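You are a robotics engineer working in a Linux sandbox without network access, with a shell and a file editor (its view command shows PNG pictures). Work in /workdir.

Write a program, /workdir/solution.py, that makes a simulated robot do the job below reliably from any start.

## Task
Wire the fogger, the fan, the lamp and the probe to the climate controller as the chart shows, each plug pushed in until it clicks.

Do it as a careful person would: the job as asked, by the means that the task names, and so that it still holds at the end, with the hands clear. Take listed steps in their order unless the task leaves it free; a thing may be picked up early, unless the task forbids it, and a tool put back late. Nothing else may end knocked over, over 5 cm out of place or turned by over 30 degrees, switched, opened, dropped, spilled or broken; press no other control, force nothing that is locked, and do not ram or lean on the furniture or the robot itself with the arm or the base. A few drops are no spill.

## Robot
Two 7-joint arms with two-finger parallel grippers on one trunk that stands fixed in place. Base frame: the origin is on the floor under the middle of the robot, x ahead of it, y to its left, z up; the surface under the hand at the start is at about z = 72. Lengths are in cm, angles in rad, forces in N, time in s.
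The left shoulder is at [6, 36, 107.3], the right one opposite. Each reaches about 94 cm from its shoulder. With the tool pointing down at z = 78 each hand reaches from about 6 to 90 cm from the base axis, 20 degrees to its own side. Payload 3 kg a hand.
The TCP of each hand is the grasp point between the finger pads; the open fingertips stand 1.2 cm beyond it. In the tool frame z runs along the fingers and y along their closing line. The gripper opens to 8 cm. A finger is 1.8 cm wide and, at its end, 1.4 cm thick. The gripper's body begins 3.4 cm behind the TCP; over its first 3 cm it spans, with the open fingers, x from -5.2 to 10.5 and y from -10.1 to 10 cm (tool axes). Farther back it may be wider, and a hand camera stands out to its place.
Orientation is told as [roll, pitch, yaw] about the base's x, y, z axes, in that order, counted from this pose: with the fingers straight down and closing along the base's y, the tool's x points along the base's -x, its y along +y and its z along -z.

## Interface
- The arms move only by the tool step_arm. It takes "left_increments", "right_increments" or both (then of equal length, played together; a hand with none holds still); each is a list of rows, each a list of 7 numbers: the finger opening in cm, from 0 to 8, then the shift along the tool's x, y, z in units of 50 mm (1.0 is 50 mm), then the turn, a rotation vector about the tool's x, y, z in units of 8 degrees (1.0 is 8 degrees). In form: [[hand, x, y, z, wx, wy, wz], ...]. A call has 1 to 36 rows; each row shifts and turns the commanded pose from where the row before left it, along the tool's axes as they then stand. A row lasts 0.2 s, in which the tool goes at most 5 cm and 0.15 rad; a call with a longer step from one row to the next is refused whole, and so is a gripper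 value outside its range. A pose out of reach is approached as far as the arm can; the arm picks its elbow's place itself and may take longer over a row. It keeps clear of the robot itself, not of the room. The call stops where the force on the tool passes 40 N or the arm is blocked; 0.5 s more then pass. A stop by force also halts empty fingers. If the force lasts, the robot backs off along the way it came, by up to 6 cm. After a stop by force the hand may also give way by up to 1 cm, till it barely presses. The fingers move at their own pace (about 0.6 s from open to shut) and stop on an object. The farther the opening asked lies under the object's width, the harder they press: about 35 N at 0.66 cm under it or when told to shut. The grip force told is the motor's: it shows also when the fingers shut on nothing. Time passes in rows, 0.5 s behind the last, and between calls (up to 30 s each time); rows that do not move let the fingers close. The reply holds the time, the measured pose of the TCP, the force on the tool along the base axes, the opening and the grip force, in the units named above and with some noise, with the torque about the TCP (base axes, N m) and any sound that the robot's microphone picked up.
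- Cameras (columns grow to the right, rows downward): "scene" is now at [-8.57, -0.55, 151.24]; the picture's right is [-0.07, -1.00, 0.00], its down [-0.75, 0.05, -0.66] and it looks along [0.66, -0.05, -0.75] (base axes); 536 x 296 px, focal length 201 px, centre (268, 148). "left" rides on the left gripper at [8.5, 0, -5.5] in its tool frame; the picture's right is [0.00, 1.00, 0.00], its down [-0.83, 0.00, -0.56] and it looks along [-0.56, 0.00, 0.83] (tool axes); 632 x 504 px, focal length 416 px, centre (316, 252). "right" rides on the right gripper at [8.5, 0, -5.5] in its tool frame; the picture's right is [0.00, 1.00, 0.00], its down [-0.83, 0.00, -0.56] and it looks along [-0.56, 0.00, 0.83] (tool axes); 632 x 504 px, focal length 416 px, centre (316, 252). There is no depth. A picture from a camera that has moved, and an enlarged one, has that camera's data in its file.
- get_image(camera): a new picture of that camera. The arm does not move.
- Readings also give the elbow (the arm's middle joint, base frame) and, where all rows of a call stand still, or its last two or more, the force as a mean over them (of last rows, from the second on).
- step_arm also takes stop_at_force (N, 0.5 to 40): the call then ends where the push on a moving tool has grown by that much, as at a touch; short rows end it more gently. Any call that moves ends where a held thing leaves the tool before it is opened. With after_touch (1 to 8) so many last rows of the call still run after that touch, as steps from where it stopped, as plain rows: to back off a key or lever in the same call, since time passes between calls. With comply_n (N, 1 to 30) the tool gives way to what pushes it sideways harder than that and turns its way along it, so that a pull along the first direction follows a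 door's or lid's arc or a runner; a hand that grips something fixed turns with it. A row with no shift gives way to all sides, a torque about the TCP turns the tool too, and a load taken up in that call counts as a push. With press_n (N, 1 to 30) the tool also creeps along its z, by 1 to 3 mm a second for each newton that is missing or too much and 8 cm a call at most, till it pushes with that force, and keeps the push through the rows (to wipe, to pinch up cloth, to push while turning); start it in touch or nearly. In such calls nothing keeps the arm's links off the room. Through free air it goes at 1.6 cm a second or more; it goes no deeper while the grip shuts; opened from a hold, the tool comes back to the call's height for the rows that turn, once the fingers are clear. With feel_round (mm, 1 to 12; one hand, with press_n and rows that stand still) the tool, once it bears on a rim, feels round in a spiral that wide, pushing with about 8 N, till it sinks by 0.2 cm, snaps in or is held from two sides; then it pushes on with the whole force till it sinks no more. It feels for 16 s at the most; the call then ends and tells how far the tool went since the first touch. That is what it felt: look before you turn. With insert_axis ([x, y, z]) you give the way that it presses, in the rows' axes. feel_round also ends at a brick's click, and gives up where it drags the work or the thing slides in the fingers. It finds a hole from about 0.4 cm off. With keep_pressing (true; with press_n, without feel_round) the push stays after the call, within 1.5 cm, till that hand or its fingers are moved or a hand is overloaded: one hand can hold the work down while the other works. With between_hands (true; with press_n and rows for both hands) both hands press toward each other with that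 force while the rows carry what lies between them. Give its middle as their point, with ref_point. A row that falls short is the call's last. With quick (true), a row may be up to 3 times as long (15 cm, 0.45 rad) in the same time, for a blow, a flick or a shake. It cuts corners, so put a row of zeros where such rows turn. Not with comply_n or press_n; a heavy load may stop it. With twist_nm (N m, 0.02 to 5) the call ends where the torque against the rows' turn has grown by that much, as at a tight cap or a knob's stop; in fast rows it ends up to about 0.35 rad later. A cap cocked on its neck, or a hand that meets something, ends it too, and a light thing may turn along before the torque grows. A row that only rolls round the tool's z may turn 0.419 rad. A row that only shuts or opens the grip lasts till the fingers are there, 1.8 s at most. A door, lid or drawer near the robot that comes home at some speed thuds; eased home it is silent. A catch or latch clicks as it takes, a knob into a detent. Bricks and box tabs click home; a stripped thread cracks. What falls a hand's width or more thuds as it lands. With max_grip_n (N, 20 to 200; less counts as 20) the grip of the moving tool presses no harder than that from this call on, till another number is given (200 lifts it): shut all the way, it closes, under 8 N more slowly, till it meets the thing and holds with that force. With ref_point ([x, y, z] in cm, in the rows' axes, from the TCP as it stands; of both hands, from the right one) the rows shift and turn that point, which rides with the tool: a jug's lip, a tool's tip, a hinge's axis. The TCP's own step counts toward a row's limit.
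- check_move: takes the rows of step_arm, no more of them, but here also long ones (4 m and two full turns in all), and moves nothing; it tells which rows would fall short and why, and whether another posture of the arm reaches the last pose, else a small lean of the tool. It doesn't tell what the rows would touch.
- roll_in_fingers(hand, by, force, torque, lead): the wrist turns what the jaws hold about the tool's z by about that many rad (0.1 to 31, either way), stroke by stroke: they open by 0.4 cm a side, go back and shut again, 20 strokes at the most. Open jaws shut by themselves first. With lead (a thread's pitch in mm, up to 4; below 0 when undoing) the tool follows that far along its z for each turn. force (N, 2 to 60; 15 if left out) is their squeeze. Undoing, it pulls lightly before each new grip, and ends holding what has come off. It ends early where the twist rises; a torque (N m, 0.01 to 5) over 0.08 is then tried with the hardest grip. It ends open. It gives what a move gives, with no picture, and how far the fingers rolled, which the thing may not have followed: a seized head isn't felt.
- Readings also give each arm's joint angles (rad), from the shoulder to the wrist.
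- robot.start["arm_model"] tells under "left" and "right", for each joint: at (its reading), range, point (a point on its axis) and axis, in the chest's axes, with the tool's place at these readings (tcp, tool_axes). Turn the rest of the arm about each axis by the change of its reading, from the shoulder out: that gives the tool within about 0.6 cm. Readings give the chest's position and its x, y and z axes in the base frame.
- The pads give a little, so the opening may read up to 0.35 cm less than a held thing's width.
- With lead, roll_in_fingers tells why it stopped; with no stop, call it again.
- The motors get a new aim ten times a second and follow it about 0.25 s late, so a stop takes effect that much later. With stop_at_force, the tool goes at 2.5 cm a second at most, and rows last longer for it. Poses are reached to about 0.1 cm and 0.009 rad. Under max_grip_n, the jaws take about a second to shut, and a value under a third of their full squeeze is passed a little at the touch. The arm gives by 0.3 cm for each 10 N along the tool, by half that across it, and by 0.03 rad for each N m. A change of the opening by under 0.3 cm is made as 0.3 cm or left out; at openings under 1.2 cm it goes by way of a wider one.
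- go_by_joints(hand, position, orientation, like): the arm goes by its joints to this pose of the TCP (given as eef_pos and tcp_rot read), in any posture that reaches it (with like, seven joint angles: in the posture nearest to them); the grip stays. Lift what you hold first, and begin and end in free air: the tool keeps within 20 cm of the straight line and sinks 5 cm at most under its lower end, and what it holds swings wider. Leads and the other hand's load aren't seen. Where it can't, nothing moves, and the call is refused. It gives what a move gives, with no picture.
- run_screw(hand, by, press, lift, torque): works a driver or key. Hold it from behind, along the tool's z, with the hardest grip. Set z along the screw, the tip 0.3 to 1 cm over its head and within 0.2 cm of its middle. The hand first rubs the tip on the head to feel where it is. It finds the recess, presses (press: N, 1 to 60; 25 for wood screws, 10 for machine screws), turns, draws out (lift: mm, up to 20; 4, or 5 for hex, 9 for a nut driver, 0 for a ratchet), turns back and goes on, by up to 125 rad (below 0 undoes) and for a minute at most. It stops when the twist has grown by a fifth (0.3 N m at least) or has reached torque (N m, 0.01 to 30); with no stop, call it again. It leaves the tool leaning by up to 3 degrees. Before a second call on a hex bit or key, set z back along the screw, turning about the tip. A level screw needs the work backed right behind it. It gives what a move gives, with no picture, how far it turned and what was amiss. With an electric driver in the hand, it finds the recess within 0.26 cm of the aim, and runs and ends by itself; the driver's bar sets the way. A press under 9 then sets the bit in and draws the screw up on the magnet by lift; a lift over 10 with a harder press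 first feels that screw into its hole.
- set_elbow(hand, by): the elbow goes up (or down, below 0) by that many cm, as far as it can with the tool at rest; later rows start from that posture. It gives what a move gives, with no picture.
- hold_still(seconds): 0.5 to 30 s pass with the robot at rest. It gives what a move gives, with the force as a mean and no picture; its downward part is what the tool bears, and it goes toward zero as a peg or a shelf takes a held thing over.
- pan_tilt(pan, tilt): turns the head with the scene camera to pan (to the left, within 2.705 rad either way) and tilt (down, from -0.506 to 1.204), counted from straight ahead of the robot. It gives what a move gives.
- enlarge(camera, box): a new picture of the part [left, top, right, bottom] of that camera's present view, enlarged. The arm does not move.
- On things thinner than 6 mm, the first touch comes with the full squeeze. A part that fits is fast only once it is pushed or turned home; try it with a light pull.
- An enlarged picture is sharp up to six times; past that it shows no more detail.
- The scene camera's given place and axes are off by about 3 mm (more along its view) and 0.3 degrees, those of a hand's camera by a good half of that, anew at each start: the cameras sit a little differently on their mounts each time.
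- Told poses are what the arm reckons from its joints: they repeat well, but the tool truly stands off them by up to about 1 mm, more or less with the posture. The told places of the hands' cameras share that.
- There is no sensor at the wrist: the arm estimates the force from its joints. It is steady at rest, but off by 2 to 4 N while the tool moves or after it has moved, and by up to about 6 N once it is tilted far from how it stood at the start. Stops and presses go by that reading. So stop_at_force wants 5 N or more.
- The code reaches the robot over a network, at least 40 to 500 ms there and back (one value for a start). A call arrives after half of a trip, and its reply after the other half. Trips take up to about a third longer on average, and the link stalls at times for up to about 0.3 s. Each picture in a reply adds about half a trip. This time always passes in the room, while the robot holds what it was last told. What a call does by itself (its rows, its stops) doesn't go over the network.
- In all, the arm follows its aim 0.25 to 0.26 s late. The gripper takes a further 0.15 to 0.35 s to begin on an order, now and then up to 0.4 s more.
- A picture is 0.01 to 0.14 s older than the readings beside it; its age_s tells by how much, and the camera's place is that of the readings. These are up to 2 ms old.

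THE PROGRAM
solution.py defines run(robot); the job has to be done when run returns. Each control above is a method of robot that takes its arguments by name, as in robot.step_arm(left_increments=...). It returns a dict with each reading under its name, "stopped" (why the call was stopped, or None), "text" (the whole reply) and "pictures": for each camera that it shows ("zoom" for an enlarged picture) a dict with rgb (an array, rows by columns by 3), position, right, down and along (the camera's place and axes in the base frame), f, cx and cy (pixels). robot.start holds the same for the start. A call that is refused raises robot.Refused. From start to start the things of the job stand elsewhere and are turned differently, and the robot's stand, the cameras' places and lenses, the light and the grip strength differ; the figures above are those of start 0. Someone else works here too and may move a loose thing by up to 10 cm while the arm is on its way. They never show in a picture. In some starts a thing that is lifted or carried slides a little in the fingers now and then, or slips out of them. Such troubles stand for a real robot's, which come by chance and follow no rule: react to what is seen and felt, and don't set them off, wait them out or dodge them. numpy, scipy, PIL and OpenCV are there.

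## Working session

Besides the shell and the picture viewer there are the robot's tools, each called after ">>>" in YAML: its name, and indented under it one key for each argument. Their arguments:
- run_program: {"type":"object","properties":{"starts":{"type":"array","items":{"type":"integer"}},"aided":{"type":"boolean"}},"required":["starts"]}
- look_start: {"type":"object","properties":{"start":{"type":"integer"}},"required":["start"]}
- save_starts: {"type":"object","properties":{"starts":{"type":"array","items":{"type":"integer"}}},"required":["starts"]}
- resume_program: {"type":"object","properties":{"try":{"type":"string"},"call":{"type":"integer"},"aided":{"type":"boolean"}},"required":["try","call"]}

Start 0 reads:
t: 0.0
left_eef_pos: [51.33, 24.44, 107.31]
left_tcp_rot: [0.0, 0.002, 0.002]
left_force: [0.0, 0.0, 0.0]
left_moment: [0.0, 0.0, 0.0]
left_gripper_width: 8.0
left_gripper_force: 0.1
left_joint angles: [0.101, -0.239, 0.141, 2.328, 0.038, 1.052, 0.222]
left_elbow: [6.32, 34.79, 139.89]
right_eef_pos: [48.51, -20.33, 102.69]
right_tcp_rot: [0.0, 0.0, 0.0]
right_force: [0.0, 0.0, 0.0]
right_moment: [0.0, 0.0, 0.0]
right_gripper_width: 8.0
right_gripper_force: 0.0
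right_joint angles: [0.218, -0.23, 0.133, 2.445, 0.038, 0.925, 0.323]
right_elbow: [6.48, -34.8, 139.9]
chest position: [-0.02, -0.0, 107.31]
chest axes: [[1.0, 0.0004, 0.0], [-0.0004, 1.0, 0.0], [0.0, 0.0, 1.0]]
head pan, tilt: [-0.07, 0.843]
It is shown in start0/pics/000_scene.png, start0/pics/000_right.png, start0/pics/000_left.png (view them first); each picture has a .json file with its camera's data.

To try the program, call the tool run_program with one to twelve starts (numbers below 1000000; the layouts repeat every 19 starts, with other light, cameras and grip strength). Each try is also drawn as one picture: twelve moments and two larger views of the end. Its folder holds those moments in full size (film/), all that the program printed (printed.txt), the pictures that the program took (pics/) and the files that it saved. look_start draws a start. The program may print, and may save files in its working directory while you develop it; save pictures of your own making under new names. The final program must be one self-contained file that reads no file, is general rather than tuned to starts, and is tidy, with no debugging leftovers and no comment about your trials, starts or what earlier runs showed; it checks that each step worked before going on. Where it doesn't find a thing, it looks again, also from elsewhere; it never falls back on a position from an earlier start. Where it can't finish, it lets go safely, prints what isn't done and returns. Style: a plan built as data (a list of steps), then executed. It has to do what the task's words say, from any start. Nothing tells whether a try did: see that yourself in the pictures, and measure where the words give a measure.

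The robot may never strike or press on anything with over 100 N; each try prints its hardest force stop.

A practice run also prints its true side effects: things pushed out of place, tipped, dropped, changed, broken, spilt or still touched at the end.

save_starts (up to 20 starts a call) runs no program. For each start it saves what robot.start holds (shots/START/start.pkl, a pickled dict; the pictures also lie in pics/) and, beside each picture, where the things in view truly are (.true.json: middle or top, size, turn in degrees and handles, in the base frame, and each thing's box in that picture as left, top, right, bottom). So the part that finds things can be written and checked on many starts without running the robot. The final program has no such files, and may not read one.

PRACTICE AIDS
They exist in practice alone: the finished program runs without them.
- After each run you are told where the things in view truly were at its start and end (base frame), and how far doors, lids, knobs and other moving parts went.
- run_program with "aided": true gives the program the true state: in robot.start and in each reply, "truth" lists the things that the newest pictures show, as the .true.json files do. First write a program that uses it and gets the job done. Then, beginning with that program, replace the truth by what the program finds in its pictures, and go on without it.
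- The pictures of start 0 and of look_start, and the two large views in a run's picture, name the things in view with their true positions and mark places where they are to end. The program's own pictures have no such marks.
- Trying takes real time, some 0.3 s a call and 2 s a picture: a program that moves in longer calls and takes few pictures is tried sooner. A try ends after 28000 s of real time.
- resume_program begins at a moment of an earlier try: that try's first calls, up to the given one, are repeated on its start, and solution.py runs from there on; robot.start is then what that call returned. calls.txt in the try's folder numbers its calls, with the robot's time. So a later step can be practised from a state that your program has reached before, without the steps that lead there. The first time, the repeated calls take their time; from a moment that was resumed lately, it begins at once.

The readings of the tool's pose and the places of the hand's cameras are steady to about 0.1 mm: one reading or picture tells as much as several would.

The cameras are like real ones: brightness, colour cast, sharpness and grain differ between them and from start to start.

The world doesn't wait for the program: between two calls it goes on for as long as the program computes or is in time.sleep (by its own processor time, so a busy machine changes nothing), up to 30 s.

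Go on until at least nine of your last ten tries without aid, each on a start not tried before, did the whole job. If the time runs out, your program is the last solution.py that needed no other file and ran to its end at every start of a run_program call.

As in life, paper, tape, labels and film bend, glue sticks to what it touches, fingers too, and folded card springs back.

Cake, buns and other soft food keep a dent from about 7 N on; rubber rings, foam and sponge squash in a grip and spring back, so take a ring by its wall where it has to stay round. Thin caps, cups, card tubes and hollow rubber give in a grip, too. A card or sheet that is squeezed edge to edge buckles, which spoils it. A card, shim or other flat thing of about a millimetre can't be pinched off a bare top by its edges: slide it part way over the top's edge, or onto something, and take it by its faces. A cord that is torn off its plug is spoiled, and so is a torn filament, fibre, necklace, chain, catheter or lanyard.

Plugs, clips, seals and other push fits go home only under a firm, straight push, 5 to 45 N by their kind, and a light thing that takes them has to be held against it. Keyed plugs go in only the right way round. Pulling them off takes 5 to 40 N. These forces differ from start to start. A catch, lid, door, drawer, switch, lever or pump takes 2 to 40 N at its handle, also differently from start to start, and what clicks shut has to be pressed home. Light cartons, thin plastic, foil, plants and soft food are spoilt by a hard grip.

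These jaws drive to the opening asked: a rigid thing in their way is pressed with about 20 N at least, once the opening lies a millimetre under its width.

```bash
cd /workdir; ls -laR . | head -50; cat start0/pics/*.json; nproc; free -g; python3 -c "import cv2, numpy, scipy; print(cv2.__version__, numpy.__version__, scipy.__version__)"
```

```text
.:
total 16
drwxr-xr-x  4 agent agent 4096 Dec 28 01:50 .
drwxr-xr-x 22 root  root  4096 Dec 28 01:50 ..
drwxr-xr-x  2 agent agent 4096 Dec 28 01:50 pics
drwxr-xr-x  3 agent agent 4096 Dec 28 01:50 start0

./pics:
total 8
drwxr-xr-x 2 agent agent 4096 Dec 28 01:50 .
drwxr-xr-x 4 agent agent 4096 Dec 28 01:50 ..

./start0:
total 12
drwxr-xr-x 3 agent agent 4096 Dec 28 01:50 .
drwxr-xr-x 4 agent agent 4096 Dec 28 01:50 ..
drwxr-xr-x 2 agent agent 4096 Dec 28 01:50 pics

./start0/pics:
total 1188
drwxr-xr-x 2 agent agent   4096 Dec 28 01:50 .
drwxr-xr-x 3 agent agent   4096 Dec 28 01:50 ..
-rw-r--r-- 1 agent agent    192 Jan  1  1970 000_left.json
-rw-r--r-- 1 agent agent 484957 Jan  1  1970 000_left.png
-rw-r--r-- 1 agent agent    192 Jan  1  1970 000_right.json
-rw-r--r-- 1 agent agent 430248 Jan  1  1970 000_right.png
-rw-r--r-- 1 agent agent    197 Jan  1  1970 000_scene.json
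-rw-r--r-- 1 agent agent 273029 Jan  1  1970 000_scene.png
{"position": [42.84, 24.3, 112.85], "right": [-0.0019, 1.0, 0.0006], "down": [0.8279, 0.0013, 0.5609], "along": [0.5609, 0.0016, -0.8279], "f": 416.3, "cx": 316.0, "cy": 252.0, "age_s": 0.093}{"position": [39.84, -20.34, 108.26], "right": [-0.0011, 1.0, 0.0001], "down": [0.827, 0.0008, 0.5622], "along": [0.5622, 0.0007, -0.827], "f": 416.3, "cx": 316.0, "cy": 252.0, "age_s": 0.099}{"position": [-8.57, -0.55, 151.24], "right": [-0.0698, -0.9976, 0.0], "down": [-0.7453, 0.0522, -0.6647], "along": [0.6631, -0.0464, -0.7471], "f": 200.8, "cx": 268.0, "cy": 148.0, "age_s": 0.088}2
               total        used        free      shared  buff/cache   available
Mem:               3           0           3           0           0           3
Swap:              0           0           0
4.12.0 2.3.5 1.16.1
```

View /workdir/start0/pics/000_scene.png

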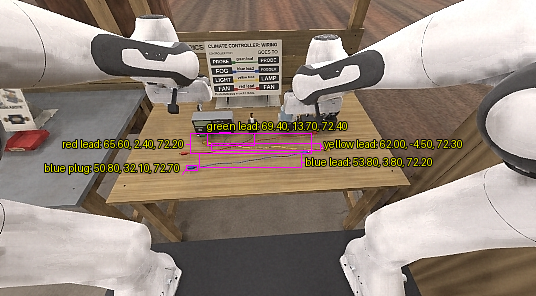

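View /workdir/start0/pics/000_right.png

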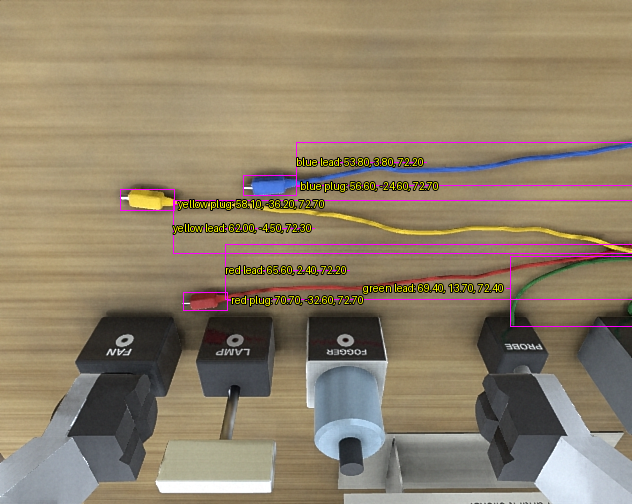

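View /workdir/start0/pics/000_left.png

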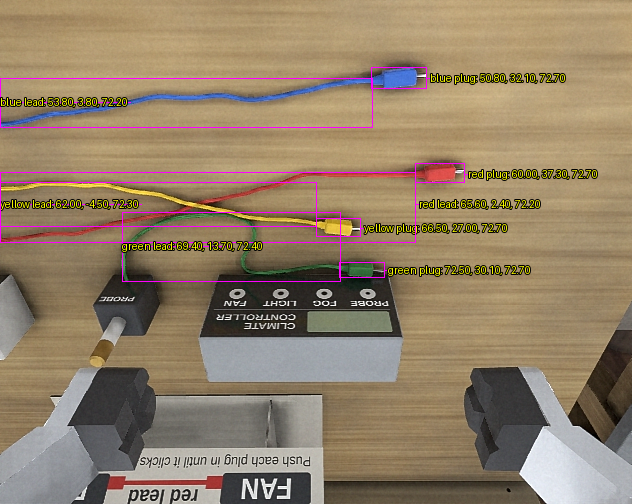

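>>> save_starts:
  starts: [0,1,2,3,4,5,6,7,8,9,10,11,12,13,14,15,16,17,18]

```text
shots/0: start.pkl, pics/000_scene.true.json, pics/000_right.true.json, pics/000_left.true.json
shots/1: start.pkl, pics/000_scene.true.json, pics/000_right.true.json, pics/000_left.true.json
shots/2: start.pkl, pics/000_scene.true.json, pics/000_right.true.json, pics/000_left.true.json
shots/3: start.pkl, pics/000_scene.true.json, pics/000_right.true.json, pics/000_left.true.json
shots/4: start.pkl, pics/000_scene.true.json, pics/000_right.true.json, pics/000_left.true.json
shots/5: start.pkl, pics/000_scene.true.json, pics/000_right.true.json, pics/000_left.true.json
shots/6: start.pkl, pics/000_scene.true.json, pics/000_right.true.json, pics/000_left.true.json
shots/7: start.pkl, pics/000_scene.true.json, pics/000_right.true.json, pics/000_left.true.json
shots/8: start.pkl, pics/000_scene.true.json, pics/000_right.true.json, pics/000_left.true.json
shots/9: start.pkl, pics/000_scene.true.json, pics/000_right.true.json, pics/000_left.true.json
shots/10: start.pkl, pics/000_scene.true.json, pics/000_right.true.json, pics/000_left.true.json
shots/11: start.pkl, pics/000_scene.true.json, pics/000_right.true.json, pics/000_left.true.json
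shots/12: start.pkl, pics/000_scene.true.json, pics/000_right.true.json, pics/000_left.true.json
shots/13: start.pkl, pics/000_scene.true.json, pics/000_right.true.json, pics/000_left.true.json
shots/14: start.pkl, pics/000_scene.true.json, pics/000_right.true.json, pics/000_left.true.json
shots/15: start.pkl, pics/000_scene.true.json, pics/000_right.true.json, pics/000_left.true.json
shots/16: start.pkl, pics/000_scene.true.json, pics/000_right.true.json, pics/000_left.true.json
shots/17: start.pkl, pics/000_scene.true.json, pics/000_right.true.json, pics/000_left.true.json
shots/18: start.pkl, pics/000_scene.true.json, pics/000_right.true.json, pics/000_left.true.json
```

>>> look_start:
  start: 1

```text
t: 0.0
left_eef_pos: [47.34, 28.25, 102.27]
left_tcp_rot: [0.0, 0.0, 0.002]
left_force: [0.0, 0.0, 0.0]
left_moment: [0.0, 0.0, 0.0]
left_gripper_width: 8.0
left_gripper_force: 0.0
left_joint angles: [0.077, -0.323, 0.106, 2.55, 0.042, 0.915, 0.154]
left_elbow: [3.7, 35.28, 139.9]
right_eef_pos: [50.22, -17.46, 102.96]
right_tcp_rot: [0.0, 0.0, 0.0]
right_force: [0.0, 0.0, 0.0]
right_moment: [0.0, 0.0, 0.0]
right_gripper_width: 8.0
right_gripper_force: 0.0
right_joint angles: [0.291, -0.154, 0.103, 2.358, 0.019, 0.935, 0.382]
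right_elbow: [8.9, -34.22, 139.8]
chest position: [0.01, 0.01, 107.31]
chest axes: [[1.0, 0.0, 0.0], [0.0, 1.0, 0.0], [0.0, 0.0, 1.0]]
head pan, tilt: [0.07, 0.855]
pictures: runs/002_start1/pics/000_scene.png, runs/002_start1/pics/000_right.png, runs/002_start1/pics/000_left.png
```

```bash
cd /workdir; ls shots/0 shots/0/pics; cat shots/0/pics/000_scene.true.json; echo; cat shots/0/pics/000_left.true.json; echo; python3 -c "
import pickle
s=pickle.load(open('shots/0/start.pkl','rb'))
for k,v in s.items():
    if k=='pictures':
        for c,p in v.items(): print(c,{a:(b if a!='rgb' else b.shape) for a,b in p.items()})
    else: print(k,repr(v))
"
```

```text
shots/0:
pics
start.pkl

shots/0/pics:
000_left.json
000_left.png
000_left.true.json
000_right.json
000_right.png
000_right.true.json
000_scene.json
000_scene.png
000_scene.true.json
{"time_s": 0.0, "things": [{"name": "blue lead", "centre": [53.8, 3.8, 72.2], "corners": [[51.0, 29.8, 72.7], [56.4, -22.3, 72.7], [56.4, -22.3, 72.7], [51.0, 29.8, 72.7]], "top_z": 72.7, "box": [199, 153, 301, 167]}, {"name": "blue plug", "centre": [50.8, 32.1, 72.7], "size": [1.4, 1.4, 5.0], "yaw": 6.0, "tilt": 90, "foot_top_z": [72.0, 73.4], "box": [186, 165, 197, 170]}, {"name": "blue plug", "centre": [56.6, -24.6, 72.7], "size": [1.4, 1.4, 5.0], "yaw": -174.0, "tilt": 90, "foot_top_z": [72.0, 73.4]}, {"name": "yellow lead", "centre": [62.0, -4.5, 72.3], "corners": [[58.4, -33.9, 72.7], [58.4, -33.9, 72.7], [66.2, 24.8, 72.7], [66.2, 24.8, 72.7]], "top_z": 72.7, "box": [211, 143, 320, 150]}, {"name": "yellow plug", "centre": [66.5, 27.0, 72.7], "size": [1.4, 1.4, 5.0], "yaw": -7.0, "tilt": 90, "foot_top_z": [72.0, 73.4]}, {"name": "yellow plug", "centre": [58.1, -36.2, 72.7], "size": [1.4, 1.4, 5.0], "yaw": 172.0, "tilt": 90, "foot_top_z":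 [72.0, 73.4]}, {"name": "red lead", "centre": [65.6, 2.4, 72.2], "corners": [[60.2, 35.1, 72.7], [70.3, -30.4, 72.7], [70.3, -30.4, 72.7], [60.2, 35.1, 72.7]], "top_z": 72.7, "box": [190, 133, 311, 153]}, {"name": "red plug", "centre": [60.0, 37.3, 72.7], "size": [1.4, 1.4, 5.0], "yaw": 5.0, "tilt": 90, "foot_top_z": [72.0, 73.4]}, {"name": "red plug", "centre": [70.7, -32.6, 72.7], "size": [1.4, 1.4, 5.0], "yaw": -171.0, "tilt": 90, "foot_top_z": [72.0, 73.4]}, {"name": "green lead", "centre": [69.4, 13.7, 72.4], "corners": [[72.3, 27.6, 72.7], [68.7, 3.3, 72.3], [73.3, 2.0, 73.8], [72.3, 27.6, 72.7]], "top_z": 73.8, "box": [207, 133, 254, 145]}, {"name": "green plug", "centre": [72.5, 30.1, 72.7], "size": [1.4, 1.4, 5.4], "yaw": -4.0, "tilt": 90, "foot_top_z": [72.0, 73.4]}]}
{"time_s": 0.0, "things": [{"name": "blue lead", "centre": [53.8, 3.8, 72.2], "corners": [[51.0, 29.8, 72.7], [56.4, -22.3, 72.7], [56.4, -22.3, 72.7], [51.0, 29.8, 72.7]], "top_z": 72.7, "box": [0, 78, 372, 127]}, {"name": "blue plug", "centre": [50.8, 32.1, 72.7], "size": [1.4, 1.4, 5.0], "yaw": 6.0, "tilt": 90, "foot_top_z": [72.0, 73.4], "box": [371, 67, 426, 88]}, {"name": "blue plug", "centre": [56.6, -24.6, 72.7], "size": [1.4, 1.4, 5.0], "yaw": -174.0, "tilt": 90, "foot_top_z": [72.0, 73.4]}, {"name": "yellow lead", "centre": [62.0, -4.5, 72.3], "corners": [[58.4, -33.9, 72.7], [58.4, -33.9, 72.7], [66.2, 24.8, 72.7], [66.2, 24.8, 72.7]], "top_z": 72.7, "box": [0, 182, 316, 226]}, {"name": "yellow plug", "centre": [66.5, 27.0, 72.7], "size": [1.4, 1.4, 5.0], "yaw": -7.0, "tilt": 90, "foot_top_z": [72.0, 73.4], "box": [316, 218, 360, 236]}, {"name": "yellow plug", "centre": [58.1, -36.2, 72.7], "size": [1.4, 1.4, 5.0], "yaw": 172.0, "tilt": 90, "foot_top_z": [72.0, 73.4]}, {"name": "red lead",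 "centre": [65.6, 2.4, 72.2], "corners": [[60.2, 35.1, 72.7], [70.3, -30.4, 72.7], [70.3, -30.4, 72.7], [60.2, 35.1, 72.7]], "top_z": 72.7, "box": [0, 172, 415, 242]}, {"name": "red plug", "centre": [60.0, 37.3, 72.7], "size": [1.4, 1.4, 5.0], "yaw": 5.0, "tilt": 90, "foot_top_z": [72.0, 73.4], "box": [415, 163, 464, 182]}, {"name": "red plug", "centre": [70.7, -32.6, 72.7], "size": [1.4, 1.4, 5.0], "yaw": -171.0, "tilt": 90, "foot_top_z": [72.0, 73.4]}, {"name": "green lead", "centre": [69.4, 13.7, 72.4], "corners": [[72.3, 27.6, 72.7], [68.7, 3.3, 72.3], [73.3, 2.0, 73.8], [72.3, 27.6, 72.7]], "top_z": 73.8, "box": [122, 212, 340, 281]}, {"name": "green plug", "centre": [72.5, 30.1, 72.7], "size": [1.4, 1.4, 5.4], "yaw": -4.0, "tilt": 90, "foot_top_z": [72.0, 73.4], "box": [339, 262, 384, 277]}]}
stopped None
text 't: 0.0\nleft_eef_pos: [51.33, 24.44, 107.31]\nleft_tcp_rot: [0.0, 0.002, 0.002]\nleft_force: [0.0, 0.0, 0.0]\nleft_moment: [0.0, 0.0, 0.0]\nleft_gripper_width: 8.0\nleft_gripper_force: 0.1\nleft_joint angles: [0.101, -0.239, 0.141, 2.328, 0.038, 1.052, 0.222]\nleft_elbow: [6.32, 34.79, 139.89]\nright_eef_pos: [48.51, -20.33, 102.69]\nright_tcp_rot: [0.0, 0.0, 0.0]\nright_force: [0.0, 0.0, 0.0]\nright_moment: [0.0, 0.0, 0.0]\nright_gripper_width: 8.0\nright_gripper_force: 0.0\nright_joint angles: [0.218, -0.23, 0.133, 2.445, 0.038, 0.925, 0.323]\nright_elbow: [6.48, -34.8, 139.9]\nchest position: [-0.02, -0.0, 107.31]\nchest axes: [[1.0, 0.0004, 0.0], [-0.0004, 1.0, 0.0], [0.0, 0.0, 1.0]]\nhead pan, tilt: [-0.07, 0.843]'
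t 0.0
left_eef_pos [51.33, 24.44, 107.31]
left_tcp_rot [0.0, 0.002, 0.002]
left_force [0.0, 0.0, 0.0]
left_moment [0.0, 0.0, 0.0]
left_gripper_width 8.0
left_gripper_force 0.1
left_joint angles [0.101, -0.239, 0.141, 2.328, 0.038, 1.052, 0.222]
left_elbow [6.32, 34.79, 139.89]
right_eef_pos [48.51, -20.33, 102.69]
right_tcp_rot [0.0, 0.0, 0.0]
right_force [0.0, 0.0, 0.0]
right_moment [0.0, 0.0, 0.0]
right_gripper_width 8.0
right_gripper_force 0.0
right_joint angles [0.218, -0.23, 0.133, 2.445, 0.038, 0.925, 0.323]
right_elbow [6.48, -34.8, 139.9]
chest position [-0.02, -0.0, 107.31]
chest axes [[1.0, 0.0004, 0.0], [-0.0004, 1.0, 0.0], [0.0, 0.0, 1.0]]
head pan, tilt [-0.07, 0.843]
scene {'position': array([ -8.57,  -0.55, 151.24]), 'right': array([-0.0698, -0.9976,  0.    ]), 'down': array([-0.7453,  0.0522, -0.6647]), 'along': array([ 0.6631, -0.0464, -0.7471]), 'f': 200.8, 'cx': 268.0, 'cy': 148.0, 'age_s': 0.088, 'rgb': (296, 536, 3)}
right {'position': array([ 39.84, -20.34, 108.26]), 'right': array([-1.1e-03,  1.0e+00,  1.0e-04]), 'down': array([8.270e-01, 8.000e-04, 5.622e-01]), 'along': array([ 5.622e-01,  7.000e-04, -8.270e-01]), 'f': 416.3, 'cx': 316.0, 'cy': 252.0, 'age_s': 0.099, 'rgb': (504, 632, 3)}
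left {'position': array([ 42.84,  24.3 , 112.85]), 'right': array([-1.9e-03,  1.0e+00,  6.0e-04]), 'down': array([0.8279, 0.0013, 0.5609]), 'along': array([ 0.5609,  0.0016, -0.8279]), 'f': 416.3, 'cx': 316.0, 'cy': 252.0, 'age_s': 0.093, 'rgb': (504, 632, 3)}
arm_model {'left': {'at': [0.10088, -0.23911, 0.14207, 2.32775, 0.03857, 1.05278, 0.22096], 'range': [[-2.86234, 2.86234], [-1.72788, 1.72788], [-2.86234, 2.86234], [0.10472, 3.03687], [-2.86234, 2.86234], [-0.57596, 3.12414], [-3.64774, 2.07694]], 'point': [[6.0, 36.0, 0.0], [6.0, 36.0, 0.0], [-1.45, 36.75, 30.7], [6.33, 34.79, 32.64], [42.78, 26.32, 20.72], [42.78, 26.32, 20.72], [51.35, 24.4, 10.0]], 'axis': [[0.0, 0.0, -1.0], [0.1008, 0.9949, 0.0], [0.2357, -0.0239, -0.9715], [0.2367, 0.971, 0.0336], [-0.8471, 0.1893, 0.4967], [0.2181, 0.9759, 0.0], [0.0016, -0.0004, 1.0]], 'slides': [False, False, False, False, False, False, False], 'tcp': [51.34, 24.41, 0.0], 'tool_axes': [[-1.0, -0.001, 0.0016], [-0.001, 1.0, 0.0004], [-0.0016, 0.0004, -1.0]]}, 'right': {'at': [0.21729, -0.23003, 0.13282, 2.44573, 0.03787, 0.92433, 0.32376], 'range': [[-2.86234, 2.86234], [-1.72788, 1.72788], [-2.86234, 2.86234], [0.10472, 3.03687], [-2.86234, 2.86234], [-0.57596, 3.12414], [-3.64774, 2.07694]], 'point': [[6.0, -36.0, 0.0], [6.0, -36.0, 0.0], [-1.03, -37.55, 30.77], [6.51, -34.77, 32.63], [40.17, -23.14, 16.08], [40.17, -23.14, 16.08], [48.51, -20.34, 5.38]], 'axis': [[0.0, 0.0, 1.0], [-0.2157, 0.9765, 0.0], [-0.2226, -0.0492, 0.9737], [-0.3396, 0.9401, -0.0302], [0.7567, 0.254, -0.6024], [-0.3182, 0.948, 0.0001], [-0.0002, 0.0, -1.0]], 'slides': [False, False, False, False, False, False, False], 'tcp': [48.51, -20.34, -4.62], 'tool_axes': [[-1.0, -0.0001, 0.0002], [-0.0001, 1.0, 0.0], [-0.0002, 0.0, -1.0]]}}
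```

```bash
cd /workdir; mkdir -p tmp; cat > tmp/mont.py <<'E'
import pickle,numpy as np,cv2,sys
def load(i): return pickle.load(open(f'/workdir/shots/{i}/start.pkl','rb'))
ims=[]
for i in range(19):
    s=load(i)
    im=s['pictures']['scene']['rgb'][20:210,110:430]
    im=cv2.resize(im,None,fx=2,fy=2,interpolation=cv2.INTER_CUBIC)
    cv2.putText(im,str(i),(5,25),0,0.9,(255,0,0),2)
    ims.append(im)
ims.append(ims[0]*0)
for k in range(0,20,6):
    g=ims[k:k+6]
    while len(g)<6: g.append(g[0]*0)
    m=np.vstack([np.hstack(g[j:j+2]) for j in (0,2,4)])
    cv2.imwrite(f'/workdir/tmp/sc{k}.png',m[...,::-1])
E
python3 tmp/mont.py
```

```text
(no output)
```

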